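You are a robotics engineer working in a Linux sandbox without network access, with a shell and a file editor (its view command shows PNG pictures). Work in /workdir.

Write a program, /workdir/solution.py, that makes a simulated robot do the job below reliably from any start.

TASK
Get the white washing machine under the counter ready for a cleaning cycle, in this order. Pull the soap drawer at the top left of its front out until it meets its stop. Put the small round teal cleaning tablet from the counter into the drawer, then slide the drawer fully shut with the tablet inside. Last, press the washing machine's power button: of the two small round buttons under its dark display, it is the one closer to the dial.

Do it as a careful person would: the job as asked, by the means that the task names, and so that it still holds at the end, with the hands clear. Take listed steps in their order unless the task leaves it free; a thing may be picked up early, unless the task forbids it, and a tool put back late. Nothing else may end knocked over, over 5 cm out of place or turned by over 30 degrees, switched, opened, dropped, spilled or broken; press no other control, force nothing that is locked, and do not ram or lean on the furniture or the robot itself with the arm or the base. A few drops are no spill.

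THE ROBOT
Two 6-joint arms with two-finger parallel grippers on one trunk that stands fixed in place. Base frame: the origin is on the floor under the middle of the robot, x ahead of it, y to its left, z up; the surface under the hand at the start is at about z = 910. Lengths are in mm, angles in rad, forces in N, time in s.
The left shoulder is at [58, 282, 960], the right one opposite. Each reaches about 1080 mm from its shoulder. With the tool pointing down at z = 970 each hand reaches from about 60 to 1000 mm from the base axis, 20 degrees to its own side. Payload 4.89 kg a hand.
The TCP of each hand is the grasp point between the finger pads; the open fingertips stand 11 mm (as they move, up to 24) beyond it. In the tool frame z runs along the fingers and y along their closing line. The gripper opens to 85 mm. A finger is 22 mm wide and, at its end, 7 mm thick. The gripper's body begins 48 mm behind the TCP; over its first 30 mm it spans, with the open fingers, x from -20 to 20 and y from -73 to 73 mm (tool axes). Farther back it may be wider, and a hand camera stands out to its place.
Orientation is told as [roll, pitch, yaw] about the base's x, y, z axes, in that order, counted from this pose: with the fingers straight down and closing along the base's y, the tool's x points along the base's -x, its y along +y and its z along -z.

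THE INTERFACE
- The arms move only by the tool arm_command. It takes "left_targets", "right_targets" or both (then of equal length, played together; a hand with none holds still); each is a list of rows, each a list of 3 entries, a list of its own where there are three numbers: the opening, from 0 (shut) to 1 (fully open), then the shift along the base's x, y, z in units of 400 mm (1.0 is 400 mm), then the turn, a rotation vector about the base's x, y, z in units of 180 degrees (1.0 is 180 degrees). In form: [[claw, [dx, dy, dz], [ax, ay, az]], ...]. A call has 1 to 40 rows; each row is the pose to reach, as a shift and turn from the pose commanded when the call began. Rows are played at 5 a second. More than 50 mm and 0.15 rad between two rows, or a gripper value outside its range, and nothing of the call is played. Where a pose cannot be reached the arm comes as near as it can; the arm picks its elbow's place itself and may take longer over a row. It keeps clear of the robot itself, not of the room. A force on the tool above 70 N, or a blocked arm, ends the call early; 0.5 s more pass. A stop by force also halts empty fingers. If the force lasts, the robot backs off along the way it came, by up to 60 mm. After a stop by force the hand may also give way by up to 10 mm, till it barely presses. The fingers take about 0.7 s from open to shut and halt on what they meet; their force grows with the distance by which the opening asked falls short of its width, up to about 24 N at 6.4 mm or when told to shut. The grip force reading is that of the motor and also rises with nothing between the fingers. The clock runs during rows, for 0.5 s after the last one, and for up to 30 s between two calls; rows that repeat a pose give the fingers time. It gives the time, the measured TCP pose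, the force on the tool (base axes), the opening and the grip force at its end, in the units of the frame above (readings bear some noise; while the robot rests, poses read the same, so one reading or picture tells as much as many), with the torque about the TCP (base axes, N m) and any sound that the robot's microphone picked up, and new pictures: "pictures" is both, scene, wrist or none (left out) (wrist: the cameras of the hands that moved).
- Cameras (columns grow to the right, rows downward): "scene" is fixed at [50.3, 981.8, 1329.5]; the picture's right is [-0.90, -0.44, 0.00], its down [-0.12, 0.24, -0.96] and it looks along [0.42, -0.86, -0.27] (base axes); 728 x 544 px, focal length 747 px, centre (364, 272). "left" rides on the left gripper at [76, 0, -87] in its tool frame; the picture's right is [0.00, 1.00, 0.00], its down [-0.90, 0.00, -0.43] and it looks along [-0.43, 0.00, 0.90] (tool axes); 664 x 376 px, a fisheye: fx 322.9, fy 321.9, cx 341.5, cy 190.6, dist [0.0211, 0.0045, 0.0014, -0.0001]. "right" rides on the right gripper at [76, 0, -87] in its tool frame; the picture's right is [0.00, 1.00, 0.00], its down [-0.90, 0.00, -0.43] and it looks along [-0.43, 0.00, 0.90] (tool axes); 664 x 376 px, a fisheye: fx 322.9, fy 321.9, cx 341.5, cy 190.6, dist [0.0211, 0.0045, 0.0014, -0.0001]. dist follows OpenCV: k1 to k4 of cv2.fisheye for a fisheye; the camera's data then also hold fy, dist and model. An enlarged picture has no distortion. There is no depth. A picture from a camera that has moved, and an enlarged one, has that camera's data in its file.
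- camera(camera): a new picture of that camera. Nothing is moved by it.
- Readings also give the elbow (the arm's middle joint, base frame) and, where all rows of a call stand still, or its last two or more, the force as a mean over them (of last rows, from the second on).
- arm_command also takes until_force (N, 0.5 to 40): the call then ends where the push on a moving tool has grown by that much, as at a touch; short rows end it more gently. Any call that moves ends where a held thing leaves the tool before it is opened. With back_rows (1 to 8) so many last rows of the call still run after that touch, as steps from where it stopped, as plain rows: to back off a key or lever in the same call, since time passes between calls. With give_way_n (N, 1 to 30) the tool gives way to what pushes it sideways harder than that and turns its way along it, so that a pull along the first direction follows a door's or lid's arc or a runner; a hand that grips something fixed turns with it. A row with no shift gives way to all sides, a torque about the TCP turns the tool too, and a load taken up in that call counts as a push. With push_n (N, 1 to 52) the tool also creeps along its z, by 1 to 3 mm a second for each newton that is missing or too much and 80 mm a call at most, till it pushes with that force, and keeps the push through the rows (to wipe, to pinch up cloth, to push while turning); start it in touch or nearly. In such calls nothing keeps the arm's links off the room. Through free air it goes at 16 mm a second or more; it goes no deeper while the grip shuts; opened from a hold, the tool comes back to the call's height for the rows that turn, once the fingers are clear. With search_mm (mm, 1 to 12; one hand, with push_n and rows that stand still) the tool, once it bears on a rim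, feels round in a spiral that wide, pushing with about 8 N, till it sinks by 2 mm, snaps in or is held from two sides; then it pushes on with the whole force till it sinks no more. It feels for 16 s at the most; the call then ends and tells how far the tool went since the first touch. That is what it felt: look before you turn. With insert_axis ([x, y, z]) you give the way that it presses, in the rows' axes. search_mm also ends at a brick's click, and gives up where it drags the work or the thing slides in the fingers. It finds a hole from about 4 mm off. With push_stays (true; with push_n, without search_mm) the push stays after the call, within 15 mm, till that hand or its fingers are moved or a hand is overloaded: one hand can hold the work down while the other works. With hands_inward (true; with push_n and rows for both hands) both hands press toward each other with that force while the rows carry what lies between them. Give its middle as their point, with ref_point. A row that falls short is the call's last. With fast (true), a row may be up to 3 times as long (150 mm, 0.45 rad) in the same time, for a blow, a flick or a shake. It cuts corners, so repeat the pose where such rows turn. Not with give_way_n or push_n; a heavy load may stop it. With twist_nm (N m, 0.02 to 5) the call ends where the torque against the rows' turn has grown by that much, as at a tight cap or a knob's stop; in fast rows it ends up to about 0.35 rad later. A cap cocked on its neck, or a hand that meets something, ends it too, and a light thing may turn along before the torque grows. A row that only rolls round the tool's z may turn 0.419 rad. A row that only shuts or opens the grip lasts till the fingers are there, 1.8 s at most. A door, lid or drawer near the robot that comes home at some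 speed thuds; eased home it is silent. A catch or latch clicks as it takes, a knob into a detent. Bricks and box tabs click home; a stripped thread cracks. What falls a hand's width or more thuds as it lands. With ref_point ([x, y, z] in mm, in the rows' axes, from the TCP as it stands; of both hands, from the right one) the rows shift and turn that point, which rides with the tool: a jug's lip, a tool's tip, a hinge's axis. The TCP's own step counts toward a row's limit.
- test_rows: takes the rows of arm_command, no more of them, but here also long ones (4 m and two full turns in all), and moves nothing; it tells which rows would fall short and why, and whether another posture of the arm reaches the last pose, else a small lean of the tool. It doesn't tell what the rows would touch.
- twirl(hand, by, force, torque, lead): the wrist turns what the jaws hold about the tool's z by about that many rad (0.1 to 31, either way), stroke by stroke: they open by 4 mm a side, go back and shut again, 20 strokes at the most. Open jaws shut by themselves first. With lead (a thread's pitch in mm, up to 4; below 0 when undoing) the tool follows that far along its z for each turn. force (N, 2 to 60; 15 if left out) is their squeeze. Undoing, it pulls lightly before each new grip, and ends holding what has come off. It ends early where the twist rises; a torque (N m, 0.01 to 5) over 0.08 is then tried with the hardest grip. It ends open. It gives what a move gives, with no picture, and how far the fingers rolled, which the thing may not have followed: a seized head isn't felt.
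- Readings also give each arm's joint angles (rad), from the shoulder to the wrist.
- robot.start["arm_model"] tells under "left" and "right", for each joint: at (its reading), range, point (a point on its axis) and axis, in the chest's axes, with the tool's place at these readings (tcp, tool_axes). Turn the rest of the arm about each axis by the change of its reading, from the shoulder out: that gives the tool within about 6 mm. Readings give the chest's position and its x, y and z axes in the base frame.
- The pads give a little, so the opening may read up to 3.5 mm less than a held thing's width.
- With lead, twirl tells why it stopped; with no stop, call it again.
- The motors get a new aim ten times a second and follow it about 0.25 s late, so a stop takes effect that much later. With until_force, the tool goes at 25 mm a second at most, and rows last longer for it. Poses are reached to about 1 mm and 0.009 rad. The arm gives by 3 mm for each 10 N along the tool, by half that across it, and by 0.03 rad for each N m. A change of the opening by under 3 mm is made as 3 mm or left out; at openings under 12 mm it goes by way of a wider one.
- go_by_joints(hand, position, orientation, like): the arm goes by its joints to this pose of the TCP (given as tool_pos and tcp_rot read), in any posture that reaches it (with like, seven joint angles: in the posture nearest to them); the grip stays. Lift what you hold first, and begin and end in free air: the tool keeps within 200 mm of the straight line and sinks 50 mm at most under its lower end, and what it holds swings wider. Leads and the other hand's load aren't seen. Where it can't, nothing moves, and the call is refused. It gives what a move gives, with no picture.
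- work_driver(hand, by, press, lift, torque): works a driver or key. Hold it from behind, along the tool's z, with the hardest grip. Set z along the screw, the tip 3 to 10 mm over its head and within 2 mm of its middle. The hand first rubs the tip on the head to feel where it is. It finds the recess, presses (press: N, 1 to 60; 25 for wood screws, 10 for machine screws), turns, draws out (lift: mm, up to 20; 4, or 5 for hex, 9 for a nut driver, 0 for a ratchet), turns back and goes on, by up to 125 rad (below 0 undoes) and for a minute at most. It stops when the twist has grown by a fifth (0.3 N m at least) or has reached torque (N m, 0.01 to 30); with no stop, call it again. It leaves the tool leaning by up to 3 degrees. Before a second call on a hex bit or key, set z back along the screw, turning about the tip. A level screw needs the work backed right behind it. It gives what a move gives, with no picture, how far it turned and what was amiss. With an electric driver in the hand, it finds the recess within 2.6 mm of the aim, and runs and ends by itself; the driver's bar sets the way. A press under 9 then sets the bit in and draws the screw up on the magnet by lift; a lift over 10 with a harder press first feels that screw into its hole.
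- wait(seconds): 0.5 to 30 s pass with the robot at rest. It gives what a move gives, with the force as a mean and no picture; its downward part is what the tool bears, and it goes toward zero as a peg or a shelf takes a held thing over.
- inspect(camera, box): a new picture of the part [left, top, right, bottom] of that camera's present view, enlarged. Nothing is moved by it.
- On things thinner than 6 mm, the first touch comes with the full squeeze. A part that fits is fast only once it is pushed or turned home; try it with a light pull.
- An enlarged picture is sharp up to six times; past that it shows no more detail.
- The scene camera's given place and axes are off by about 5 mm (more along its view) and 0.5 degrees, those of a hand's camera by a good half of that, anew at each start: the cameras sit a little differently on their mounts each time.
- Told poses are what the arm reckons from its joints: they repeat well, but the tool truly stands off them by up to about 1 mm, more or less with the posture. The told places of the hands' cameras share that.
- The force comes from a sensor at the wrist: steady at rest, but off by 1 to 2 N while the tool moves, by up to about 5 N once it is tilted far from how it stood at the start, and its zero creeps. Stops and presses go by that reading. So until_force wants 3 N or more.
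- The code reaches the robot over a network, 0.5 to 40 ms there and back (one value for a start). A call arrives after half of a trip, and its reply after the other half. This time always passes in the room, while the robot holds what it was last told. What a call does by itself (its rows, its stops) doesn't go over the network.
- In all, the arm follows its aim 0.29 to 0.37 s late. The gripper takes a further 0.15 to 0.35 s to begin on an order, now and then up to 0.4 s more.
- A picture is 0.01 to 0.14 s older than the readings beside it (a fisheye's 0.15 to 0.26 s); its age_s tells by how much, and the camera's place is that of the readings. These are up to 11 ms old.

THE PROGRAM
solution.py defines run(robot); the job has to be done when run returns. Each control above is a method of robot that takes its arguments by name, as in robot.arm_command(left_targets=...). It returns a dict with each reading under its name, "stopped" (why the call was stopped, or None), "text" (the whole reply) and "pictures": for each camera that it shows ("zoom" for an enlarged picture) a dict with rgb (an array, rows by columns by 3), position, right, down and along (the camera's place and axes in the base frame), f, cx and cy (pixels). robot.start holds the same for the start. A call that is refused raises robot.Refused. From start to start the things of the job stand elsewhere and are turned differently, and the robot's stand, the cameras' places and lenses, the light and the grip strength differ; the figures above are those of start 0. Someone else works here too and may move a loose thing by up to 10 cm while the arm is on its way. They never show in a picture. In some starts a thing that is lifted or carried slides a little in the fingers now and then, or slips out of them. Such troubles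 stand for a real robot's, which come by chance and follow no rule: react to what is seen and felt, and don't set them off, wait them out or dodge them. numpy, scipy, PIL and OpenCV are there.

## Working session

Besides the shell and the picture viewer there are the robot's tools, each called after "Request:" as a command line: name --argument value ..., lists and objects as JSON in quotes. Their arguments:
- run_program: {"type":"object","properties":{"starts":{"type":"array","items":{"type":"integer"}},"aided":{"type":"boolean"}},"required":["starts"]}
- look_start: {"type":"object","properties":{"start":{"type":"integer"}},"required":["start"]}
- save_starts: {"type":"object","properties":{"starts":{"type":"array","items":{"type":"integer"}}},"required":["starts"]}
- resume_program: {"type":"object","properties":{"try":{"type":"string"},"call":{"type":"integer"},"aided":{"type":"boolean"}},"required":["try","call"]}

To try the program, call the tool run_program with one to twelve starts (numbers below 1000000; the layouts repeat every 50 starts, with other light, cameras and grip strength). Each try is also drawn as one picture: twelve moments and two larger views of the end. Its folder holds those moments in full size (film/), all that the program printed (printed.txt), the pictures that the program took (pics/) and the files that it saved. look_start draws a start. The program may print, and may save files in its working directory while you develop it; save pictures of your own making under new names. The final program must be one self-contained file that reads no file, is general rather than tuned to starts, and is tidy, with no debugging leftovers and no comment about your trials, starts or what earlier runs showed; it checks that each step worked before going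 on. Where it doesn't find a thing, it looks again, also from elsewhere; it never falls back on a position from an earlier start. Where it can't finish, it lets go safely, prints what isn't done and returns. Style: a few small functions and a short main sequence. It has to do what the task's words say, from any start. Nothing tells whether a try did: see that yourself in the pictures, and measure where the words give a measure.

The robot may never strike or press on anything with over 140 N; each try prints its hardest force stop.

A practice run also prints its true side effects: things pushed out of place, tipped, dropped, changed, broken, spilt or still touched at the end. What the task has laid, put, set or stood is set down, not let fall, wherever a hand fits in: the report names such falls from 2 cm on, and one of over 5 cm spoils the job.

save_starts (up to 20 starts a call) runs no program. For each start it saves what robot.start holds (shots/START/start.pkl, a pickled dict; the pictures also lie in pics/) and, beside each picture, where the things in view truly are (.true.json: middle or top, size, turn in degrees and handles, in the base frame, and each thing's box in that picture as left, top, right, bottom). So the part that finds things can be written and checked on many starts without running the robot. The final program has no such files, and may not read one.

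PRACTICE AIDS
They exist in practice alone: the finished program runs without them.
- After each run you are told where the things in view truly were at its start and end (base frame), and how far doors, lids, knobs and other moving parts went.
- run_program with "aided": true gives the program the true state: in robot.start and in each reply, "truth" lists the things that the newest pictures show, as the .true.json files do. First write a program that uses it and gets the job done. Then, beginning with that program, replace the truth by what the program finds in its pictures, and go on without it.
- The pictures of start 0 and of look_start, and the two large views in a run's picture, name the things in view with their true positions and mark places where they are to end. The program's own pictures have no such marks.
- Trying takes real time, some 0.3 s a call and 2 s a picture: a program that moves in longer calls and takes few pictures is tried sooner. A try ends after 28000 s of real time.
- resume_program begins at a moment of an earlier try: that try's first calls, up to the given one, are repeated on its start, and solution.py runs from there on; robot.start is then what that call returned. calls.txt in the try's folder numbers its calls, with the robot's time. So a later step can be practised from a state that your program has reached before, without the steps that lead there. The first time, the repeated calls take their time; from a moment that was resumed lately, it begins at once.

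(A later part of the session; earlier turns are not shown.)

Request:
run_program --starts '[501,502,503,504,505,507,509,513,515,519,525,526]'

```text
start 501: the program ran to its end; ended at 112 s after 50 calls; force stops 0; side effects: none; picture: runs/026_start501/film.png
truly, at the start (base frame, mm): washing machine soap drawer middle [907.0, -121.0, 770.0], slid to 0.0 (shut 0.0, open 200.0); cleaning tablet middle [738.0, -291.0, 913.0], turned -13.0 degrees; washing machine power button middle [611.0, -300.0, 760.0], slid to -0.0 (shut 0.0, open 2.0); baby bib middle [340.0, 239.0, 1356.0], its own corners [[279.0, 278.0, 1318.0], [376.0, 185.0, 1310.0], [410.0, 195.0, 1343.0], [299.0, 304.0, 1333.0]], 26% lying open; duster middle [545.0, 33.0, 1317.0], its own corners [[462.0, 93.0, 1228.0], [592.0, -39.0, 1233.0], [629.0, -15.0, 1221.0], [489.0, 103.0, 1228.0]], 18% lying open; flannel middle [622.0, -440.0, 913.0], its own corners [[598.0, -251.0, 913.0], [438.0, -457.0, 913.0], [644.0, -621.0, 913.0], [803.0, -415.0, 913.0]], 100% lying open; dosing cup middle [829.0, -250.0, 940.0], turned -135.0 degrees; hand towel middle [577.0, 342.0, 1368.0], its own corners [[451.0, 449.0, 1238.0], [670.0, 235.0, 1215.0], [702.0, 233.0, 1243.0], [479.0, 454.0, 1219.0]], 11% lying open; washing machine program dial middle [715.0, -184.0, 776.0], turned to 0.0 degrees (shut 0.0, open 315.0); laundry pod middle [853.0, -124.0, 924.0], turned -135.0 degrees; laundry pod middle [814.0, -86.0, 924.0], turned -135.0 degrees; radio volume knob middle [876.0, -624.0, 966.0], turned to 0.0 degrees (shut 0.0, open 270.0); tumble dryer water tank middle [429.0, -559.0, 768.0], slid to 0.0 (shut 0.0, open 200.0); capsule tub middle [858.0, -80.0, 935.0], turned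 -135.0 degrees
truly, at the end (base frame, mm): washing machine soap drawer middle [907.0, -121.0, 770.0], slid to -0.0 (shut 0.0, open 200.0); cleaning tablet middle [959.0, -91.0, 744.0], turned -32.0 degrees; washing machine power button middle [611.0, -300.0, 760.0], slid to -0.0 (shut 0.0, open 2.0); baby bib middle [340.0, 239.0, 1356.0], its own corners [[279.0, 278.0, 1318.0], [376.0, 185.0, 1310.0], [410.0, 195.0, 1343.0], [299.0, 304.0, 1333.0]], 26% lying open; washing machine program dial middle [715.0, -184.0, 776.0], turned to 0.0 degrees (shut 0.0, open 315.0); washing machine start button middle [536.0, -374.0, 760.0], slid to -0.0 (shut 0.0, open 2.0); duster middle [545.0, 33.0, 1317.0], its own corners [[462.0, 93.0, 1228.0], [592.0, -39.0, 1233.0], [629.0, -15.0, 1221.0], [489.0, 103.0, 1228.0]], 18% lying open; laundry pod middle [819.0, -81.0, 924.0], turned -136.0 degrees; flannel middle [622.0, -440.0, 913.0], its own corners [[598.0, -251.0, 913.0], [438.0, -457.0, 913.0], [644.0, -621.0, 913.0], [803.0, -415.0, 913.0]], 100% lying open; laundry pod middle [857.0, -121.0, 924.0], turned -136.0 degrees; hand towel middle [577.0, 342.0, 1368.0], its own corners [[451.0, 449.0, 1238.0], [670.0, 235.0, 1215.0], [702.0, 233.0, 1243.0], [479.0, 454.0, 1219.0]], 11% lying open; dosing cup middle [829.0, -250.0, 940.0], turned -135.0 degrees; capsule tub middle [864.0, -76.0, 935.0], turned -136.0 degrees; laundry pod middle [870.0, -33.0, 924.0], turned -136.0 degrees; laundry pod middle [908.0, -73.0, 924.0], turned -136.0 degrees
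truly, parts that move: washing machine soap drawer slides from 0 (shut) to 200 (open) mm: 0 at the start, 0 to 200 on the way, -0 at the end; washing machine power button slides from 0 (shut) to 2 (open) mm: -0 at the start, -0 to 1.3 on the way, -0 at the end; washing machine program dial turns from 0 (shut) to 315 (open) degrees: 0 at the start, 0 to 0 on the way, 0 at the end; radio volume knob turns from 0 (shut) to 270 (open) degrees: 0 at the start, 0 to 0 on the way, 0 at the end; tumble dryer water tank slides from 0 (shut) to 200 (open) mm: 0 at the start, 0 to 0 on the way, 0 at the end; washing machine start button slides from 0 (shut) to 2 (open) mm: -0 at the start, -0 to -0 on the way, -0 at the end; washing machine door turns from 0 (shut) to 130 (open) degrees: 0 at the start, 0 to 0 on the way, 0 at the end; radio tuning knob turns from 0 (shut) to 270 (open) degrees: 0 at the start, 0 to 0 on the way, 0 at the end
The tablet is in the shut drawer and the washing machine is switched on.

start 502: the program ran to its end; ended at 111 s after 50 calls; force stops 0; side effects: none; picture: runs/026_start502/film.png
truly, at the start (base frame, mm): washing machine soap drawer middle [907.0, -121.0, 770.0], slid to 0.0 (shut 0.0, open 200.0); cleaning tablet middle [765.0, -179.0, 913.0], turned 42.0 degrees; washing machine power button middle [611.0, -299.0, 760.0], slid to -0.0 (shut 0.0, open 2.0); flannel middle [623.0, -440.0, 913.0], its own corners [[598.0, -251.0, 913.0], [438.0, -457.0, 913.0], [644.0, -620.0, 913.0], [804.0, -415.0, 913.0]], 100% lying open; duster middle [545.0, 33.0, 1317.0], its own corners [[462.0, 93.0, 1228.0], [592.0, -39.0, 1233.0], [629.0, -15.0, 1221.0], [489.0, 103.0, 1228.0]], 18% lying open; washing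 machine start button middle [537.0, -374.0, 760.0], slid to -0.0 (shut 0.0, open 2.0); washing machine program dial middle [715.0, -184.0, 776.0], turned to 0.0 degrees (shut 0.0, open 315.0)
truly, at the end (base frame, mm): washing machine soap drawer middle [907.0, -121.0, 770.0], slid to -0.0 (shut 0.0, open 200.0); washing machine power button middle [611.0, -299.0, 760.0], slid to -0.0 (shut 0.0, open 2.0); washing machine program dial middle [715.0, -184.0, 776.0], turned to 0.0 degrees (shut 0.0, open 315.0); washing machine start button middle [537.0, -374.0, 760.0], slid to -0.0 (shut 0.0, open 2.0); flannel middle [623.0, -440.0, 913.0], its own corners [[598.0, -251.0, 913.0], [438.0, -457.0, 913.0], [644.0, -620.0, 913.0], [804.0, -415.0, 913.0]], 100% lying open; duster middle [545.0, 33.0, 1317.0], its own corners [[462.0, 93.0, 1228.0], [592.0, -39.0, 1233.0], [629.0, -15.0, 1221.0], [489.0, 103.0, 1228.0]], 18% lying open
truly, parts that move: washing machine soap drawer slides from 0 (shut) to 200 (open) mm: 0 at the start, 0 to 200 on the way, -0 at the end; washing machine power button slides from 0 (shut) to 2 (open) mm: -0 at the start, -0 to 1.8 on the way, -0 at the end; washing machine start button slides from 0 (shut) to 2 (open) mm: -0 at the start, -0 to -0 on the way, -0 at the end; washing machine program dial turns from 0 (shut) to 315 (open) degrees: 0 at the start, 0 to 0 on the way, 0 at the end; washing machine door turns from 0 (shut) to 130 (open) degrees: 0 at the start, 0 to 0 on the way, 0 at the end; radio volume knob turns from 0 (shut) to 270 (open) degrees: 0 at the start, 0 to 0 on the way, 0 at the end; radio tuning knob turns from 0 (shut) to 270 (open) degrees: 0 at the start, 0 to 0 on the way, 0 at the end; tumble dryer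 water tank slides from 0 (shut) to 200 (open) mm: 0 at the start, 0 to 0 on the way, 0 at the end
The tablet is in the shut drawer and the washing machine is switched on.

start 503: the program ran to its end; ended at 132 s after 61 calls; force stops 0; side effects: none; picture: runs/026_start503/film.png
truly, at the start (base frame, mm): washing machine soap drawer middle [907.0, -121.0, 770.0], slid to 0.0 (shut 0.0, open 200.0); cleaning tablet middle [854.0, -168.0, 913.0], turned 176.0 degrees; washing machine power button middle [611.0, -299.0, 760.0], slid to -0.0 (shut 0.0, open 2.0); baby bib middle [339.0, 239.0, 1356.0], its own corners [[279.0, 278.0, 1318.0], [376.0, 185.0, 1310.0], [410.0, 195.0, 1343.0], [299.0, 304.0, 1333.0]], 25% lying open; duster middle [545.0, 33.0, 1317.0], its own corners [[462.0, 93.0, 1228.0], [592.0, -39.0, 1233.0], [629.0, -15.0, 1221.0], [489.0, 103.0, 1228.0]], 18% lying open; flannel middle [623.0, -440.0, 913.0], its own corners [[598.0, -251.0, 913.0], [438.0, -457.0, 913.0], [644.0, -620.0, 913.0], [804.0, -415.0, 913.0]], 100% lying open; hand towel middle [577.0, 342.0, 1368.0], its own corners [[451.0, 450.0, 1238.0], [670.0, 235.0, 1215.0], [702.0, 233.0, 1243.0], [479.0, 454.0, 1219.0]], 11% lying open; washing machine start button middle [537.0, -374.0, 760.0], slid to -0.0 (shut 0.0, open 2.0); wool sock middle [314.0, 432.0, 1393.0], its own corners [[259.0, 470.0, 1379.0], [360.0, 381.0, 1323.0], [350.0, 421.0, 1364.0], [300.0, 472.0, 1354.0]], 24% lying open; washing machine program dial middle [715.0, -184.0, 776.0], turned to 0.0 degrees (shut 0.0, open 315.0); tumble dryer water tank middle [429.0, -558.0, 768.0], slid to 0.0 (shut 0.0, open 200.0)
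truly, at the end (base frame, mm): washing machine soap drawer middle [907.0, -121.0, 770.0], slid to 0.0 (shut 0.0, open 200.0); cleaning tablet middle [956.0, -93.0, 744.0], turned 164.0 degrees; washing machine power button middle [611.0, -299.0, 760.0], slid to -0.0 (shut 0.0, open 2.0); baby bib middle [340.0, 239.0, 1356.0], its own corners [[279.0, 278.0, 1318.0], [376.0, 185.0, 1310.0], [410.0, 195.0, 1343.0], [299.0, 304.0, 1333.0]], 26% lying open; washing machine program dial middle [715.0, -184.0, 776.0], turned to 0.0 degrees (shut 0.0, open 315.0); wool sock middle [314.0, 432.0, 1393.0], its own corners [[259.0, 470.0, 1379.0], [360.0, 381.0, 1323.0], [350.0, 421.0, 1364.0], [300.0, 472.0, 1354.0]], 24% lying open; washing machine start button middle [537.0, -374.0, 760.0], slid to -0.0 (shut 0.0, open 2.0); duster middle [545.0, 33.0, 1317.0], its own corners [[462.0, 93.0, 1228.0], [592.0, -39.0, 1233.0], [629.0, -15.0, 1221.0], [489.0, 103.0, 1228.0]], 18% lying open; flannel middle [623.0, -440.0, 913.0], its own corners [[598.0, -251.0, 913.0], [438.0, -457.0, 913.0], [644.0, -620.0, 913.0], [804.0, -415.0, 913.0]], 100% lying open; hand towel middle [577.0, 342.0, 1368.0], its own corners [[451.0, 450.0, 1238.0], [670.0, 235.0, 1215.0], [702.0, 233.0, 1243.0], [479.0, 454.0, 1219.0]], 11% lying open
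truly, parts that move: washing machine soap drawer slides from 0 (shut) to 200 (open) mm: 0 at the start, 0 to 200 on the way, 0 at the end; washing machine power button slides from 0 (shut) to 2 (open) mm: -0 at the start, -0 to 1.5 on the way, -0 at the end; washing machine start button slides from 0 (shut) to 2 (open) mm: -0 at the start, -0 to -0 on the way, -0 at the end; washing machine program dial turns from 0 (shut) to 315 (open) degrees: 0 at the start, 0 to 0 on the way, 0 at the end; tumble dryer water tank slides from 0 (shut) to 200 (open) mm: 0 at the start, 0 to 0 on the way, 0 at the end; washing machine door turns from 0 (shut) to 130 (open) degrees: 0 at the start, 0 to 0 on the way, 0 at the end; radio volume knob turns from 0 (shut) to 270 (open) degrees: 0 at the start, 0 to 0 on the way, 0 at the end; radio tuning knob turns from 0 (shut) to 270 (open) degrees: 0 at the start, 0 to 0 on the way, 0 at the end
The tablet is in the shut drawer and the washing machine is switched on.

start 504: the program ran to its end; ended at 114 s after 51 calls; force stops 0; side effects: none; picture: runs/026_start504/film.png
truly, at the start (base frame, mm): washing machine soap drawer middle [978.0, -121.0, 770.0], slid to 0.0 (shut 0.0, open 200.0); cleaning tablet middle [756.0, -264.0, 913.0], turned -9.0 degrees; washing machine power button middle [681.0, -300.0, 760.0], slid to -0.0 (shut 0.0, open 2.0); baby bib middle [410.0, 239.0, 1356.0], its own corners [[350.0, 278.0, 1318.0], [447.0, 185.0, 1310.0], [481.0, 195.0, 1343.0], [370.0, 304.0, 1333.0]], 26% lying open; flannel middle [693.0, -440.0, 913.0], its own corners [[668.0, -251.0, 913.0], [509.0, -457.0, 913.0], [715.0, -621.0, 913.0], [874.0, -415.0, 913.0]], 100% lying open; duster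 middle [616.0, 33.0, 1317.0], its own corners [[532.0, 93.0, 1228.0], [663.0, -39.0, 1233.0], [700.0, -15.0, 1221.0], [560.0, 103.0, 1228.0]], 18% lying open; dosing cup middle [909.0, -259.0, 940.0], turned -135.0 degrees; washing machine start button middle [607.0, -374.0, 760.0], slid to -0.0 (shut 0.0, open 2.0); wool sock middle [385.0, 432.0, 1393.0], its own corners [[330.0, 470.0, 1379.0], [430.0, 381.0, 1323.0], [421.0, 421.0, 1364.0], [371.0, 472.0, 1354.0]], 24% lying open; hand towel middle [648.0, 342.0, 1368.0], its own corners [[522.0, 449.0, 1238.0], [741.0, 235.0, 1215.0], [773.0, 233.0, 1243.0], [550.0, 454.0, 1219.0]], 11% lying open; washing machine program dial middle [785.0, -184.0, 776.0], turned to 0.0 degrees (shut 0.0, open 315.0); tumble dryer water tank middle [500.0, -559.0, 768.0], slid to 0.0 (shut 0.0, open 200.0); laundry pod middle [933.0, -134.0, 924.0], turned -135.0 degrees; radio tuning knob middle [913.0, -657.0, 966.0], turned to 0.0 degrees (shut 0.0, open 270.0); radio volume knob middle [947.0, -624.0, 966.0], turned to 0.0 degrees (shut 0.0, open 270.0); capsule tub middle [938.0, -89.0, 935.0], turned -135.0 degrees
truly, at the end (base frame, mm): washing machine soap drawer middle [978.0, -121.0, 770.0], slid to -0.0 (shut 0.0, open 200.0); washing machine power button middle [681.0, -300.0, 760.0], slid to -0.0 (shut 0.0, open 2.0); baby bib middle [410.0, 239.0, 1356.0], its own corners [[350.0, 278.0, 1318.0], [447.0, 185.0, 1310.0], [481.0, 195.0, 1343.0], [370.0, 304.0, 1333.0]], 26% lying open; washing machine program dial middle [785.0, -184.0, 776.0], turned to 0.0 degrees (shut 0.0, open 315.0); washing machine start button middle [607.0, -374.0, 760.0], slid to -0.0 (shut 0.0, open 2.0); wool sock middle [385.0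, 432.0, 1393.0], its own corners [[330.0, 470.0, 1379.0], [430.0, 381.0, 1323.0], [421.0, 421.0, 1364.0], [371.0, 472.0, 1354.0]], 24% lying open; flannel middle [693.0, -440.0, 913.0], its own corners [[668.0, -251.0, 913.0], [509.0, -457.0, 913.0], [715.0, -621.0, 913.0], [874.0, -415.0, 913.0]], 100% lying open; duster middle [616.0, 33.0, 1317.0], its own corners [[532.0, 93.0, 1228.0], [663.0, -39.0, 1233.0], [700.0, -15.0, 1221.0], [560.0, 103.0, 1228.0]], 18% lying open; laundry pod middle [936.0, -131.0, 924.0], turned -137.0 degrees; dosing cup middle [909.0, -259.0, 940.0], turned -135.0 degrees; capsule tub middle [942.0, -87.0, 935.0], turned -137.0 degrees; laundry pod middle [987.0, -83.0, 924.0], turned -137.0 degrees; hand towel middle [648.0, 342.0, 1368.0], its own corners [[522.0, 449.0, 1238.0], [741.0, 235.0, 1215.0], [773.0, 233.0, 1243.0], [550.0, 454.0, 1219.0]], 11% lying open
truly, parts that move: washing machine soap drawer slides from 0 (shut) to 200 (open) mm: 0 at the start, 0 to 200 on the way, -0 at the end; washing machine power button slides from 0 (shut) to 2 (open) mm: -0 at the start, -0 to 1.5 on the way, -0 at the end; washing machine start button slides from 0 (shut) to 2 (open) mm: -0 at the start, -0 to -0 on the way, -0 at the end; washing machine program dial turns from 0 (shut) to 315 (open) degrees: 0 at the start, 0 to 0 on the way, 0 at the end; tumble dryer water tank slides from 0 (shut) to 200 (open) mm: 0 at the start, 0 to 0 on the way, 0 at the end; radio tuning knob turns from 0 (shut) to 270 (open) degrees: 0 at the start, 0 to 0 on the way, 0 at the end; radio volume knob turns from 0 (shut) to 270 (open) degrees: 0 at the start, 0 to 0 on the way, 0 at the end; washing machine door turns from 0 (shut) to 130 (open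) degrees: 0 at the start, 0 to 0 on the way, 0 at the end
The tablet is in the shut drawer and the washing machine is switched on.

start 505: the program ran to its end; ended at 118 s after 62 calls; force stops 0; side effects: capsule tub was pushed out of place; picture: runs/026_start505/film.png
truly, at the start (base frame, mm): washing machine soap drawer middle [978.0, -121.0, 770.0], slid to 0.0 (shut 0.0, open 200.0); cleaning tablet middle [797.0, -225.0, 913.0], turned 44.0 degrees; washing machine power button middle [681.0, -299.0, 760.0], slid to -0.0 (shut 0.0, open 2.0); baby bib middle [410.0, 239.0, 1356.0], its own corners [[350.0, 278.0, 1318.0], [447.0, 185.0, 1310.0], [481.0, 195.0, 1343.0], [370.0, 304.0, 1333.0]], 26% lying open; duster middle [616.0, 33.0, 1317.0], its own corners [[532.0, 93.0, 1228.0], [663.0, -39.0, 1233.0], [700.0, -15.0, 1221.0], [560.0, 103.0, 1228.0]], 18% lying open; flannel middle [693.0, -440.0, 913.0], its own corners [[669.0, -251.0, 913.0], [509.0, -457.0, 913.0], [715.0, -620.0, 913.0], [874.0, -415.0, 913.0]], 100% lying open; wool sock middle [385.0, 432.0, 1393.0], its own corners [[330.0, 470.0, 1379.0], [430.0, 381.0, 1323.0], [421.0, 421.0, 1364.0], [371.0, 472.0, 1354.0]], 24% lying open; hand towel middle [648.0, 342.0, 1368.0], its own corners [[522.0, 450.0, 1238.0], [741.0, 235.0, 1215.0], [773.0, 233.0, 1243.0], [550.0, 454.0, 1219.0]], 11% lying open; washing machine start button middle [607.0, -374.0, 760.0], slid to -0.0 (shut 0.0, open 2.0); wool sock middle [367.0, -683.0, 913.0], its own corners [[279.0, -690.0, 913.0], [352.0, -809.0, 913.0], [473.0, -603.0, 913.0], [424.0, -551.0, 913.0]], 100% lying open; tumble dryer water tank middle [500.0, -558.0, 768.0], slid to 0.0 (shut 0.0, open 200.0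); towel warmer door middle [485.0, -798.0, 1109.0], turned to 0.0 degrees (shut 0.0, open 110.0)
truly, at the end (base frame, mm): washing machine soap drawer middle [836.0, 20.0, 770.0], slid to 200.0 (shut 0.0, open 200.0); cleaning tablet middle [885.0, 48.0, 744.0], turned 44.0 degrees; washing machine power button middle [681.0, -299.0, 760.0], slid to -0.0 (shut 0.0, open 2.0); laundry pod middle [820.0, -101.0, 924.0], turned -116.0 degrees; capsule tub middle [852.0, -79.0, 935.0], turned -127.0 degrees; laundry pod middle [859.0, -126.0, 924.0], turned -128.0 degrees; laundry pod middle [859.0, -37.0, 924.0], turned -128.0 degrees; laundry pod middle [902.0, -71.0, 924.0], turned -128.0 degrees; baby bib middle [410.0, 239.0, 1356.0], its own corners [[350.0, 278.0, 1318.0], [447.0, 185.0, 1310.0], [481.0, 195.0, 1343.0], [370.0, 304.0, 1333.0]], 26% lying open; dosing cup middle [898.0, -247.0, 940.0], turned -135.0 degrees; washing machine program dial middle [785.0, -184.0, 776.0], turned to 0.0 degrees (shut 0.0, open 315.0); wool sock middle [385.0, 432.0, 1393.0], its own corners [[330.0, 470.0, 1379.0], [430.0, 381.0, 1323.0], [421.0, 421.0, 1364.0], [371.0, 472.0, 1354.0]], 24% lying open; flannel middle [693.0, -440.0, 913.0], its own corners [[669.0, -251.0, 913.0], [509.0, -457.0, 913.0], [715.0, -620.0, 913.0], [874.0, -415.0, 913.0]], 100% lying open; duster middle [616.0, 33.0, 1317.0], its own corners [[532.0, 93.0, 1228.0], [663.0, -39.0, 1233.0], [700.0, -15.0, 1221.0], [560.0, 103.0, 1228.0]], 18% lying open; washing machine start button middle [607.0, -374.0, 760.0], slid to -0.0 (shut 0.0, open 2.0); hand towel middle [648.0, 342.0, 1368.0], its own corners [[522.0, 450.0, 1238.0], [741.0, 235.0, 1215.0], [773.0, 233.0, 1243.0], [550.0, 454.0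, 1219.0]], 11% lying open
truly, parts that move: washing machine soap drawer slides from 0 (shut) to 200 (open) mm: 0 at the start, 0 to 200 on the way, 200 at the end; washing machine power button slides from 0 (shut) to 2 (open) mm: -0 at the start, -0 to -0 on the way, -0 at the end; washing machine start button slides from 0 (shut) to 2 (open) mm: -0 at the start, -0 to -0 on the way, -0 at the end; tumble dryer water tank slides from 0 (shut) to 200 (open) mm: 0 at the start, 0 to 0 on the way, 0 at the end; towel warmer door turns from 0 (shut) to 110 (open) degrees: 0 at the start, 0 to 0 on the way, 0 at the end; washing machine program dial turns from 0 (shut) to 315 (open) degrees: 0 at the start, 0 to 0 on the way, 0 at the end; washing machine door turns from 0 (shut) to 130 (open) degrees: 0 at the start, 0 to 0 on the way, 0 at the end; radio volume knob turns from 0 (shut) to 270 (open) degrees: 0 at the start, 0 to 0 on the way, 0 at the end
Stopped, as the tablet is not to be seen. Not done: put the tablet into the drawer, shut the drawer, press the power button.

start 507: the program ran to its end; ended at 115 s after 50 calls; force stops 0; side effects: none; picture: runs/026_start507/film.png
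truly, at the start (base frame, mm): washing machine soap drawer middle [907.0, -121.0, 770.0], slid to 0.0 (shut 0.0, open 200.0); cleaning tablet middle [884.0, -151.0, 913.0], turned -69.0 degrees; washing machine power button middle [611.0, -300.0, 760.0], slid to -0.0 (shut 0.0, open 2.0); duster middle [545.0, 33.0, 1317.0], its own corners [[462.0, 93.0, 1228.0], [592.0, -39.0, 1233.0], [629.0, -15.0, 1221.0], [489.0, 103.0, 1228.0]], 18% lying open; baby bib middle [340.0, 239.0, 1356.0], its own corners [[279.0, 278.0, 1318.0], [376.0, 185.0, 1310.0], [410.0, 195.0, 1343.0], [299.0, 303.0, 1333.0]], 25% lying open; flannel middle [622.0, -440.0, 913.0], its own corners [[598.0, -251.0, 913.0], [438.0, -457.0, 913.0], [644.0, -621.0, 913.0], [803.0, -415.0, 913.0]], 100% lying open; hand towel middle [577.0, 342.0, 1368.0], its own corners [[451.0, 449.0, 1238.0], [670.0, 235.0, 1215.0], [702.0, 233.0, 1243.0], [479.0, 454.0, 1219.0]], 11% lying open; washing machine start button middle [536.0, -374.0, 760.0], slid to -0.0 (shut 0.0, open 2.0); wool sock middle [314.0, 432.0, 1393.0], its own corners [[260.0, 470.0, 1379.0], [360.0, 381.0, 1323.0], [350.0, 421.0, 1364.0], [300.0, 472.0, 1354.0]], 24% lying open; radio tuning knob middle [843.0, -657.0, 966.0], turned to 0.0 degrees (shut 0.0, open 270.0); radio volume knob middle [876.0, -624.0, 966.0], turned to 0.0 degrees (shut 0.0, open 270.0); tumble dryer water tank middle [429.0, -559.0, 768.0], slid to 0.0 (shut 0.0, open 200.0); towel warmer door middle [415.0, -798.0, 1109.0], turned to 0.0 degrees (shut 0.0, open 110.0); radio middle [949.0, -624.0, 1006.0], turned -135.0 degrees; dosing cup middle [986.0, -406.0, 940.0], turned -135.0 degrees; washing machine program dial middle [715.0, -184.0, 776.0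], turned to 0.0 degrees (shut 0.0, open 315.0)
truly, at the end (base frame, mm): washing machine soap drawer middle [907.0, -121.0, 770.0], slid to 0.0 (shut 0.0, open 200.0); cleaning tablet middle [960.0, -90.0, 744.0], turned -97.0 degrees; washing machine power button middle [611.0, -300.0, 760.0], slid to -0.0 (shut 0.0, open 2.0); baby bib middle [340.0, 239.0, 1356.0], its own corners [[279.0, 278.0, 1318.0], [376.0, 185.0, 1310.0], [410.0, 195.0, 1343.0], [299.0, 303.0, 1333.0]], 25% lying open; washing machine program dial middle [715.0, -184.0, 776.0], turned to 0.0 degrees (shut 0.0, open 315.0); wool sock middle [314.0, 432.0, 1393.0], its own corners [[260.0, 470.0, 1379.0], [360.0, 381.0, 1323.0], [350.0, 421.0, 1364.0], [300.0, 472.0, 1354.0]], 24% lying open; washing machine start button middle [536.0, -374.0, 760.0], slid to -0.0 (shut 0.0, open 2.0); duster middle [545.0, 33.0, 1317.0], its own corners [[462.0, 93.0, 1228.0], [592.0, -39.0, 1233.0], [629.0, -15.0, 1221.0], [489.0, 103.0, 1228.0]], 18% lying open; flannel middle [622.0, -440.0, 913.0], its own corners [[598.0, -251.0, 913.0], [438.0, -457.0, 913.0], [644.0, -621.0, 913.0], [803.0, -415.0, 913.0]], 100% lying open; hand towel middle [577.0, 342.0, 1368.0], its own corners [[451.0, 449.0, 1238.0], [670.0, 235.0, 1215.0], [702.0, 233.0, 1243.0], [479.0, 454.0, 1219.0]], 11% lying open
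truly, parts that move: washing machine soap drawer slides from 0 (shut) to 200 (open) mm: 0 at the start, 0 to 200 on the way, 0 at the end; washing machine power button slides from 0 (shut) to 2 (open) mm: -0 at the start, -0 to 1.9 on the way, -0 at the end; washing machine start button slides from 0 (shut) to 2 (open) mm: -0 at the start, -0 to -0 on the way, -0 at the end; radio tuning knob turns from 0 (shut) to 270 (open) degrees: 0 at the start, 0 to 0 on the way, 0 at the end; radio volume knob turns from 0 (shut) to 270 (open) degrees: 0 at the start, 0 to 0 on the way, 0 at the end; tumble dryer water tank slides from 0 (shut) to 200 (open) mm: 0 at the start, 0 to 0 on the way, 0 at the end; towel warmer door turns from 0 (shut) to 110 (open) degrees: 0 at the start, 0 to 0 on the way, 0 at the end; washing machine program dial turns from 0 (shut) to 315 (open) degrees: 0 at the start, 0 to 0 on the way, 0 at the end
The tablet is in the shut drawer and the washing machine is switched on.

start 509: the program ran to its end; ended at 115 s after 50 calls; force stops 0; side effects: none; picture: runs/026_start509/film.png
truly, at the start (base frame, mm): washing machine soap drawer middle [907.0, -121.0, 770.0], slid to 0.0 (shut 0.0, open 200.0); cleaning tablet middle [769.0, -198.0, 913.0], turned 17.0 degrees; washing machine power button middle [611.0, -300.0, 760.0], slid to -0.0 (shut 0.0, open 2.0); flannel middle [622.0, -440.0, 913.0], its own corners [[598.0, -251.0, 913.0], [438.0, -457.0, 913.0], [644.0, -621.0, 913.0], [803.0, -415.0, 913.0]], 100% lying open; washing machine start button middle [536.0, -374.0, 760.0], slid to -0.0 (shut 0.0, open 2.0); dosing cup middle [949.0, -369.0, 940.0], turned -135.0 degrees; radio tuning knob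 middle [843.0, -657.0, 966.0], turned to 0.0 degrees (shut 0.0, open 270.0); duster middle [545.0, 33.0, 1317.0], its own corners [[462.0, 93.0, 1228.0], [592.0, -39.0, 1233.0], [629.0, -15.0, 1221.0], [489.0, 103.0, 1228.0]], 18% lying open; laundry pod middle [933.0, -205.0, 924.0], turned -135.0 degrees; washing machine program dial middle [715.0, -184.0, 776.0], turned to 0.0 degrees (shut 0.0, open 315.0)
truly, at the end (base frame, mm): washing machine soap drawer middle [907.0, -121.0, 770.0], slid to -0.0 (shut 0.0, open 200.0); washing machine power button middle [611.0, -300.0, 760.0], slid to -0.0 (shut 0.0, open 2.0); washing machine program dial middle [715.0, -184.0, 776.0], turned to 0.0 degrees (shut 0.0, open 315.0); washing machine start button middle [536.0, -374.0, 760.0], slid to -0.0 (shut 0.0, open 2.0); flannel middle [622.0, -440.0, 913.0], its own corners [[598.0, -251.0, 913.0], [438.0, -457.0, 913.0], [644.0, -621.0, 913.0], [803.0, -415.0, 913.0]], 100% lying open; duster middle [545.0, 33.0, 1317.0], its own corners [[462.0, 93.0, 1228.0], [592.0, -39.0, 1233.0], [629.0, -15.0, 1221.0], [489.0, 103.0, 1228.0]], 18% lying open
truly, parts that move: washing machine soap drawer slides from 0 (shut) to 200 (open) mm: 0 at the start, 0 to 200 on the way, -0 at the end; washing machine power button slides from 0 (shut) to 2 (open) mm: -0 at the start, -0 to 1.6 on the way, -0 at the end; washing machine start button slides from 0 (shut) to 2 (open) mm: -0 at the start, -0 to -0 on the way, -0 at the end; radio tuning knob turns from 0 (shut) to 270 (open) degrees: 0 at the start, 0 to 0 on the way, 0 at the end; washing machine program dial turns from 0 (shut) to 315 (open) degrees: 0 at the start, 0 to 0 on the way, 0 at the end; washing machine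 door turns from 0 (shut) to 130 (open) degrees: 0 at the start, 0 to 0 on the way, 0 at the end; radio volume knob turns from 0 (shut) to 270 (open) degrees: 0 at the start, 0 to 0 on the way, 0 at the end; tumble dryer water tank slides from 0 (shut) to 200 (open) mm: 0 at the start, 0 to 0 on the way, 0 at the end
The tablet is in the shut drawer and the washing machine is switched on.

start 513: the program ran to its end; ended at 116 s after 52 calls; force stops 0; side effects: none; picture: runs/026_start513/film.png
truly, at the start (base frame, mm): washing machine soap drawer middle [907.0, -121.0, 770.0], slid to 0.0 (shut 0.0, open 200.0); cleaning tablet middle [689.0, -204.0, 913.0], turned -158.0 degrees; washing machine power button middle [611.0, -299.0, 760.0], slid to -0.0 (shut 0.0, open 2.0); flannel middle [623.0, -440.0, 913.0], its own corners [[598.0, -251.0, 913.0], [438.0, -457.0, 913.0], [644.0, -620.0, 913.0], [804.0, -415.0, 913.0]], 100% lying open; duster middle [545.0, 33.0, 1317.0], its own corners [[462.0, 93.0, 1228.0], [592.0, -39.0, 1233.0], [629.0, -15.0, 1221.0], [489.0, 103.0, 1228.0]], 18% lying open; washing machine start button middle [537.0, -374.0, 760.0], slid to -0.0 (shut 0.0, open 2.0)
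truly, at the end (base frame, mm): washing machine soap drawer middle [907.0, -121.0, 770.0], slid to -0.0 (shut 0.0, open 200.0); cleaning tablet middle [961.0, -87.0, 744.0], turned -179.0 degrees; washing machine power button middle [611.0, -299.0, 760.0], slid to -0.0 (shut 0.0, open 2.0); washing machine program dial middle [715.0, -184.0, 776.0], turned to 0.0 degrees (shut 0.0, open 315.0); washing machine start button middle [537.0, -374.0, 760.0], slid to -0.0 (shut 0.0, open 2.0); flannel middle [623.0, -440.0, 913.0], its own corners [[598.0, -251.0, 913.0], [438.0, -457.0, 913.0], [644.0, -620.0, 913.0], [804.0, -415.0, 913.0]], 100% lying open; capsule tub middle [888.0, -172.0, 935.0], turned -135.0 degrees; duster middle [545.0, 33.0, 1317.0], its own corners [[462.0, 93.0, 1228.0], [592.0, -39.0, 1233.0], [629.0, -15.0, 1221.0], [489.0, 103.0, 1228.0]], 18% lying open
truly, parts that move: washing machine soap drawer slides from 0 (shut) to 200 (open) mm: 0 at the start, 0 to 200 on the way, -0 at the end; washing machine power button slides from 0 (shut) to 2 (open) mm: -0 at the start, -0 to 1.9 on the way, -0 at the end; washing machine start button slides from 0 (shut) to 2 (open) mm: -0 at the start, -0 to -0 on the way, -0 at the end; washing machine program dial turns from 0 (shut) to 315 (open) degrees: 0 at the start, 0 to 0 on the way, 0 at the end; washing machine door turns from 0 (shut) to 130 (open) degrees: 0 at the start, 0 to 0 on the way, 0 at the end; radio volume knob turns from 0 (shut) to 270 (open) degrees: 0 at the start, 0 to 0 on the way, 0 at the end; radio tuning knob turns from 0 (shut) to 270 (open) degrees: 0 at the start, 0 to 0 on the way, 0 at the end; tumble dryer water tank slides from 0 (shut) to 200 (open) mm: 0 at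 the start, 0 to 0 on the way, 0 at the end
The tablet is in the shut drawer and the washing machine is switched on.

start 515: the program ran to its end; ended at 172 s after 73 calls; force stops 0; side effects: none; picture: runs/026_start515/film.png
truly, at the start (base frame, mm): washing machine soap drawer middle [907.0, -121.0, 770.0], slid to 0.0 (shut 0.0, open 200.0); cleaning tablet middle [728.0, -207.0, 913.0], turned 26.0 degrees; washing machine power button middle [611.0, -299.0, 760.0], slid to -0.0 (shut 0.0, open 2.0); flannel middle [623.0, -440.0, 913.0], its own corners [[598.0, -251.0, 913.0], [438.0, -457.0, 913.0], [644.0, -620.0, 913.0], [804.0, -415.0, 913.0]], 100% lying open; duster middle [545.0, 33.0, 1317.0], its own corners [[462.0, 93.0, 1228.0], [592.0, -39.0, 1233.0], [629.0, -15.0, 1221.0], [489.0, 103.0, 1228.0]], 18% lying open; washing machine start button middle [537.0, -374.0, 760.0], slid to -0.0 (shut 0.0, open 2.0); dosing cup middle [844.0, -264.0, 940.0], turned -135.0 degrees
truly, at the end (base frame, mm): washing machine soap drawer middle [907.0, -121.0, 770.0], slid to -0.0 (shut 0.0, open 200.0); cleaning tablet middle [956.0, -93.0, 744.0], turned 3.0 degrees; washing machine power button middle [611.0, -299.0, 760.0], slid to -0.0 (shut 0.0, open 2.0); washing machine program dial middle [715.0, -184.0, 776.0], turned to 0.0 degrees (shut 0.0, open 315.0); washing machine start button middle [537.0, -374.0, 760.0], slid to -0.0 (shut 0.0, open 2.0); flannel middle [623.0, -440.0, 913.0], its own corners [[598.0, -251.0, 913.0], [438.0, -457.0, 913.0], [644.0, -620.0, 913.0], [804.0, -415.0, 913.0]], 100% lying open; capsule tub middle [875.0, -92.0, 935.0], turned -136.0 degrees; dosing cup middle [844.0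, -264.0, 940.0], turned -135.0 degrees; laundry pod middle [882.0, -48.0, 924.0], turned -136.0 degrees; baby bib middle [339.0, 239.0, 1356.0], its own corners [[279.0, 278.0, 1318.0], [376.0, 185.0, 1310.0], [410.0, 195.0, 1343.0], [299.0, 304.0, 1333.0]], 25% lying open; duster middle [545.0, 33.0, 1317.0], its own corners [[462.0, 93.0, 1228.0], [592.0, -39.0, 1233.0], [629.0, -15.0, 1221.0], [489.0, 103.0, 1228.0]], 18% lying open; laundry pod middle [920.0, -88.0, 924.0], turned -136.0 degrees
truly, parts that move: washing machine soap drawer slides from 0 (shut) to 200 (open) mm: 0 at the start, 0 to 200 on the way, -0 at the end; washing machine power button slides from 0 (shut) to 2 (open) mm: -0 at the start, -0 to 1.8 on the way, -0 at the end; washing machine start button slides from 0 (shut) to 2 (open) mm: -0 at the start, -0 to -0 on the way, -0 at the end; washing machine program dial turns from 0 (shut) to 315 (open) degrees: 0 at the start, 0 to 0 on the way, 0 at the end; washing machine door turns from 0 (shut) to 130 (open) degrees: 0 at the start, 0 to 0 on the way, 0 at the end; radio volume knob turns from 0 (shut) to 270 (open) degrees: 0 at the start, 0 to 0 on the way, 0 at the end; radio tuning knob turns from 0 (shut) to 270 (open) degrees: 0 at the start, 0 to 0 on the way, 0 at the end; tumble dryer water tank slides from 0 (shut) to 200 (open) mm: 0 at the start, 0 to 0 on the way, 0 at the end
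The tablet is in the shut drawer and the washing machine is switched on.

start 519: the program ran to its end; ended at 115 s after 51 calls; force stops 0; side effects: none; picture: runs/026_start519/film.png
truly, at the start (base frame, mm): washing machine soap drawer middle [907.0, -121.0, 770.0], slid to 0.0 (shut 0.0, open 200.0); cleaning tablet middle [752.0, -279.0, 913.0], turned -157.0 degrees; washing machine power button middle [611.0, -300.0, 760.0], slid to -0.0 (shut 0.0, open 2.0); flannel middle [622.0, -440.0, 913.0], its own corners [[598.0, -251.0, 913.0], [438.0, -457.0, 913.0], [644.0, -621.0, 913.0], [803.0, -415.0, 913.0]], 100% lying open; dosing cup middle [846.0, -266.0, 940.0], turned -135.0 degrees; washing machine start button middle [536.0, -374.0, 760.0], slid to -0.0 (shut 0.0, open 2.0); radio volume knob middle [876.0, -624.0, 966.0], turned to 0.0 degrees (shut 0.0, open 270.0); baby bib middle [340.0, 239.0, 1356.0], its own corners [[279.0, 278.0, 1318.0], [376.0, 185.0, 1310.0], [410.0, 195.0, 1343.0], [299.0, 303.0, 1333.0]], 25% lying open; washing machine program dial middle [715.0, -184.0, 776.0], turned to 0.0 degrees (shut 0.0, open 315.0); laundry pod middle [869.0, -141.0, 924.0], turned -135.0 degrees; tumble dryer water tank middle [429.0, -559.0, 768.0], slid to 0.0 (shut 0.0, open 200.0); laundry pod middle [830.0, -102.0, 924.0], turned -135.0 degrees; radio middle [949.0, -624.0, 1006.0], turned -135.0 degrees; capsule tub middle [874.0, -96.0, 935.0], turned -135.0 degrees; towel warmer door middle [415.0, -798.0, 1109.0], turned to 0.0 degrees (shut 0.0, open 110.0)
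truly, at the end (base frame, mm): washing machine soap drawer middle [907.0, -121.0, 770.0], slid to 0.0 (shut 0.0, open 200.0); cleaning tablet middle [960.0, -89.0, 744.0], turned -167.0 degrees; washing machine power button middle [611.0, -300.0, 760.0], slid to -0.0 (shut 0.0, open 2.0); washing machine program dial middle [715.0, -184.0, 776.0], turned to 0.0 degrees (shut 0.0, open 315.0); washing machine start button middle [536.0, -374.0, 760.0], slid to -0.0 (shut 0.0, open 2.0); laundry pod middle [834.0, -99.0, 924.0], turned -136.0 degrees; flannel middle [622.0, -440.0, 913.0], its own corners [[598.0, -251.0, 913.0], [438.0, -457.0, 913.0], [644.0, -621.0, 913.0], [803.0, -415.0, 913.0]], 100% lying open; laundry pod middle [872.0, -139.0, 924.0], turned -136.0 degrees; capsule tub middle [878.0, -94.0, 935.0], turned -136.0 degrees; dosing cup middle [846.0, -266.0, 940.0], turned -135.0 degrees; baby bib middle [340.0, 239.0, 1356.0], its own corners [[279.0, 278.0, 1318.0], [376.0, 185.0, 1310.0], [410.0, 195.0, 1343.0], [299.0, 303.0, 1333.0]], 25% lying open; duster middle [545.0, 33.0, 1317.0], its own corners [[462.0, 93.0, 1228.0], [592.0, -39.0, 1233.0], [629.0, -15.0, 1221.0], [489.0, 103.0, 1228.0]], 18% lying open
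truly, parts that move: washing machine soap drawer slides from 0 (shut) to 200 (open) mm: 0 at the start, 0 to 200 on the way, 0 at the end; washing machine power button slides from 0 (shut) to 2 (open) mm: -0 at the start, -0 to 1.7 on the way, -0 at the end; washing machine start button slides from 0 (shut) to 2 (open) mm: -0 at the start, -0 to -0 on the way, -0 at the end; radio volume knob turns from 0 (shut) to 270 (open) degrees: 0 at the start, 0 to 0 on the way, 0 at the end; washing machine program dial turns from 0 (shut) to 315 (open) degrees: 0 at the start, 0 to 0 on the way, 0 at the end; tumble dryer water tank slides from 0 (shut) to 200 (open) mm: 0 at the start, 0 to 0 on the way, 0 at the end; towel warmer door turns from 0 (shut) to 110 (open) degrees: 0 at the start, 0 to 0 on the way, 0 at the end; washing machine door turns from 0 (shut) to 130 (open) degrees: 0 at the start, 0 to 0 on the way, 0 at the end
The tablet is in the shut drawer and the washing machine is switched on.

start 525: the program ran to its end; ended at 118 s after 52 calls; force stops 0; side effects: none; picture: runs/026_start525/film.png
truly, at the start (base frame, mm): washing machine soap drawer middle [907.0, -121.0, 770.0], slid to 0.0 (shut 0.0, open 200.0); cleaning tablet middle [662.0, -232.0, 913.0], turned -171.0 degrees; washing machine power button middle [611.0, -299.0, 760.0], slid to -0.0 (shut 0.0, open 2.0); flannel middle [623.0, -440.0, 913.0], its own corners [[598.0, -251.0, 913.0], [438.0, -457.0, 913.0], [644.0, -620.0, 913.0], [804.0, -415.0, 913.0]], 100% lying open; washing machine start button middle [537.0, -374.0, 760.0], slid to -0.0 (shut 0.0, open 2.0); duster middle [545.0, 33.0, 1317.0], its own corners [[462.0, 93.0, 1228.0],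 [592.0, -39.0, 1233.0], [629.0, -15.0, 1221.0], [489.0, 103.0, 1228.0]], 18% lying open; tumble dryer water tank middle [429.0, -558.0, 768.0], slid to 0.0 (shut 0.0, open 200.0); washing machine program dial middle [715.0, -184.0, 776.0], turned to 0.0 degrees (shut 0.0, open 315.0)
truly, at the end (base frame, mm): washing machine soap drawer middle [907.0, -121.0, 770.0], slid to -0.0 (shut 0.0, open 200.0); cleaning tablet middle [962.0, -86.0, 744.0], turned 158.0 degrees; washing machine power button middle [611.0, -299.0, 760.0], slid to -0.0 (shut 0.0, open 2.0); washing machine program dial middle [715.0, -184.0, 776.0], turned to 0.0 degrees (shut 0.0, open 315.0); washing machine start button middle [537.0, -374.0, 760.0], slid to -0.0 (shut 0.0, open 2.0); flannel middle [623.0, -440.0, 913.0], its own corners [[598.0, -251.0, 913.0], [438.0, -457.0, 913.0], [644.0, -620.0, 913.0], [804.0, -415.0, 913.0]], 100% lying open; duster middle [545.0, 33.0, 1317.0], its own corners [[462.0, 93.0, 1228.0], [592.0, -39.0, 1233.0], [629.0, -15.0, 1221.0], [489.0, 103.0, 1228.0]], 18% lying open
truly, parts that move: washing machine soap drawer slides from 0 (shut) to 200 (open) mm: 0 at the start, 0 to 200 on the way, -0 at the end; washing machine power button slides from 0 (shut) to 2 (open) mm: -0 at the start, -0 to 1.6 on the way, -0 at the end; washing machine start button slides from 0 (shut) to 2 (open) mm: -0 at the start, -0 to -0 on the way, -0 at the end; tumble dryer water tank slides from 0 (shut) to 200 (open) mm: 0 at the start, 0 to 0 on the way, 0 at the end; washing machine program dial turns from 0 (shut) to 315 (open) degrees: 0 at the start, 0 to 0 on the way, 0 at the end; washing machine door turns from 0 (shut) to 130 (open) degrees: 0 at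 the start, 0 to 0 on the way, 0 at the end; radio volume knob turns from 0 (shut) to 270 (open) degrees: 0 at the start, 0 to 0 on the way, 0 at the end; radio tuning knob turns from 0 (shut) to 270 (open) degrees: 0 at the start, 0 to 0 on the way, 0 at the end
The tablet is in the shut drawer and the washing machine is switched on.

start 526: the program ran to its end; ended at 161 s after 75 calls; force stops 0; side effects: none; picture: runs/026_start526/film.png
truly, at the start (base frame, mm): washing machine soap drawer middle [907.0, -121.0, 770.0], slid to 0.0 (shut 0.0, open 200.0); cleaning tablet middle [686.0, -240.0, 913.0], turned -4.0 degrees; washing machine power button middle [611.0, -299.0, 760.0], slid to -0.0 (shut 0.0, open 2.0); flannel middle [623.0, -440.0, 913.0], its own corners [[598.0, -251.0, 913.0], [438.0, -457.0, 913.0], [644.0, -620.0, 913.0], [804.0, -415.0, 913.0]], 100% lying open; washing machine start button middle [537.0, -374.0, 760.0], slid to -0.0 (shut 0.0, open 2.0); dosing cup middle [853.0, -349.0, 940.0], turned -135.0 degrees; tumble dryer water tank middle [429.0, -558.0, 768.0], slid to 0.0 (shut 0.0, open 200.0); towel warmer door middle [415.0, -798.0, 1109.0], turned to 0.0 degrees (shut 0.0, open 110.0); baby bib middle [339.0, 239.0, 1356.0], its own corners [[279.0, 278.0, 1318.0], [376.0, 185.0, 1310.0], [410.0, 195.0, 1343.0], [299.0, 304.0, 1333.0]], 25% lying open; wool sock middle [296.0, -683.0, 913.0], its own corners [[208.0, -690.0, 913.0], [281.0, -809.0, 913.0], [403.0, -603.0, 913.0], [354.0, -551.0, 913.0]], 100% lying open; radio volume knob middle [876.0, -624.0, 966.0], turned to 0.0 degrees (shut 0.0, open 270.0); laundry pod middle [876.0, -224.0, 924.0], turned -135.0 degrees
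truly, at the end (base frame, mm): washing machine soap drawer middle [907.0, -121.0, 770.0], slid to 0.0 (shut 0.0, open 200.0); cleaning tablet middle [957.0, -92.0, 744.0], turned -94.0 degrees; washing machine power button middle [611.0, -299.0, 760.0], slid to -0.0 (shut 0.0, open 2.0); washing machine program dial middle [715.0, -184.0, 776.0], turned to 0.0 degrees (shut 0.0, open 315.0); washing machine start button middle [537.0, -374.0, 760.0], slid to -0.0 (shut 0.0, open 2.0); flannel middle [623.0, -440.0, 913.0], its own corners [[598.0, -251.0, 913.0], [438.0, -457.0, 913.0], [644.0, -620.0, 913.0], [804.0, -415.0, 913.0]], 100% lying open; laundry pod middle [887.0, -136.0, 924.0], turned -135.0 degrees; capsule tub middle [881.0, -179.0, 935.0], turned -135.0 degrees; duster middle [545.0, 33.0, 1317.0], its own corners [[462.0, 93.0, 1228.0], [592.0, -39.0, 1233.0], [629.0, -15.0, 1221.0], [489.0, 103.0, 1228.0]], 18% lying open
truly, parts that move: washing machine soap drawer slides from 0 (shut) to 200 (open) mm: 0 at the start, 0 to 200 on the way, 0 at the end; washing machine power button slides from 0 (shut) to 2 (open) mm: -0 at the start, -0 to 1.8 on the way, -0 at the end; washing machine start button slides from 0 (shut) to 2 (open) mm: -0 at the start, -0 to -0 on the way, -0 at the end; tumble dryer water tank slides from 0 (shut) to 200 (open) mm: 0 at the start, 0 to 0 on the way, 0 at the end; towel warmer door turns from 0 (shut) to 110 (open) degrees: 0 at the start, 0 to 0 on the way, 0 at the end; radio volume knob turns from 0 (shut) to 270 (open) degrees: 0 at the start, 0 to 0 on the way, 0 at the end; washing machine program dial turns from 0 (shut) to 315 (open) degrees: 0 at the start, 0 to 0 on the way, 0 at the end; washing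 machine door turns from 0 (shut) to 130 (open) degrees: 0 at the start, 0 to 0 on the way, 0 at the end
The tablet is in the shut drawer and the washing machine is switched on.
```

```bash
cd /workdir; md5sum solution.py dev/main.py; ls runs/026_start505 runs/026_start505/pics runs/026_start505/film | grep -v json; cut -c1-200 runs/026_start505/calls.txt
```

```text
6816dce7abc477f0248bcceac59bed52  solution.py
6816dce7abc477f0248bcceac59bed52  dev/main.py
runs/026_start505:
calls.txt
film
film.png
pics
printed.txt
solution.py

runs/026_start505/film:
00_0s.png
01_6s.png
02_18s.png
03_28s.png
04_48s.png
05_55s.png
06_69s.png
07_76s.png
08_96s.png
09_101s.png
10_114s.png
11_118s.png

runs/026_start505/pics:
000_left.png
000_right.png
000_scene.png
004_right.png
006_right.png
007_zoom.png
024_right.png
026_right.png
029_right.png
031_right.png
036_right.png
050_right.png
052_right.png
054_right.png
057_right.png
059_right.png
062_right.png
064_right.png
066_right.png
069_right.png
071_right.png
074_right.png
076_right.png
1 2.7 s arm_command
2 5.8 s arm_command
3 5.8 s camera
4 6.8 s arm_command
5 6.8 s camera
6 6.8 s inspect
7 10.8 s arm_command
8 11.9 s arm_command
9 14.7 s arm_command
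10 15.6 s arm_command
11 17.5 s arm_command
12 19.6 s arm_command
13 27.5 s arm_command
14 28.4 s arm_command
15 31.2 s arm_command
16 32.3 s arm_command
17 41.6 s arm_command
18 43.9 s arm_command
19 43.9 s camera
20 45.8 s arm_command
21 45.8 s camera
22 47.5 s arm_command
23 47.6 s camera
24 50.1 s arm_command
25 50.1 s camera
26 55.1 s arm_command
27 58.5 s arm_command
28 59.4 s arm_command
29 59.4 s camera
30 61.1 s arm_command
31 64.0 s arm_command
32 65.8 s arm_command
33 68.9 s arm_command
34 76.4 s arm_command
35 77.3 s arm_command
36 79.0 s arm_command
37 88.2 s arm_command
38 89.1 s arm_command
39 89.1 s camera
40 90.7 s arm_command
41 90.7 s camera
42 91.9 s arm_command
43 91.9 s camera
44 95.7 s arm_command
45 95.7 s camera
46 97.5 s arm_command
47 97.5 s camera
48 100.8 s arm_command
49 100.8 s camera
50 103.2 s arm_command
51 103.3 s camera
52 105.3 s arm_command
53 105.4 s camera
54 107.6 s arm_command
55 107.6 s camera
56 111.9 s arm_command
57 111.9 s camera
58 113.8 s arm_command
59 113.8 s camera
60 115.0 s arm_command
61 115.0 s camera
62 117.7 s arm_command
```

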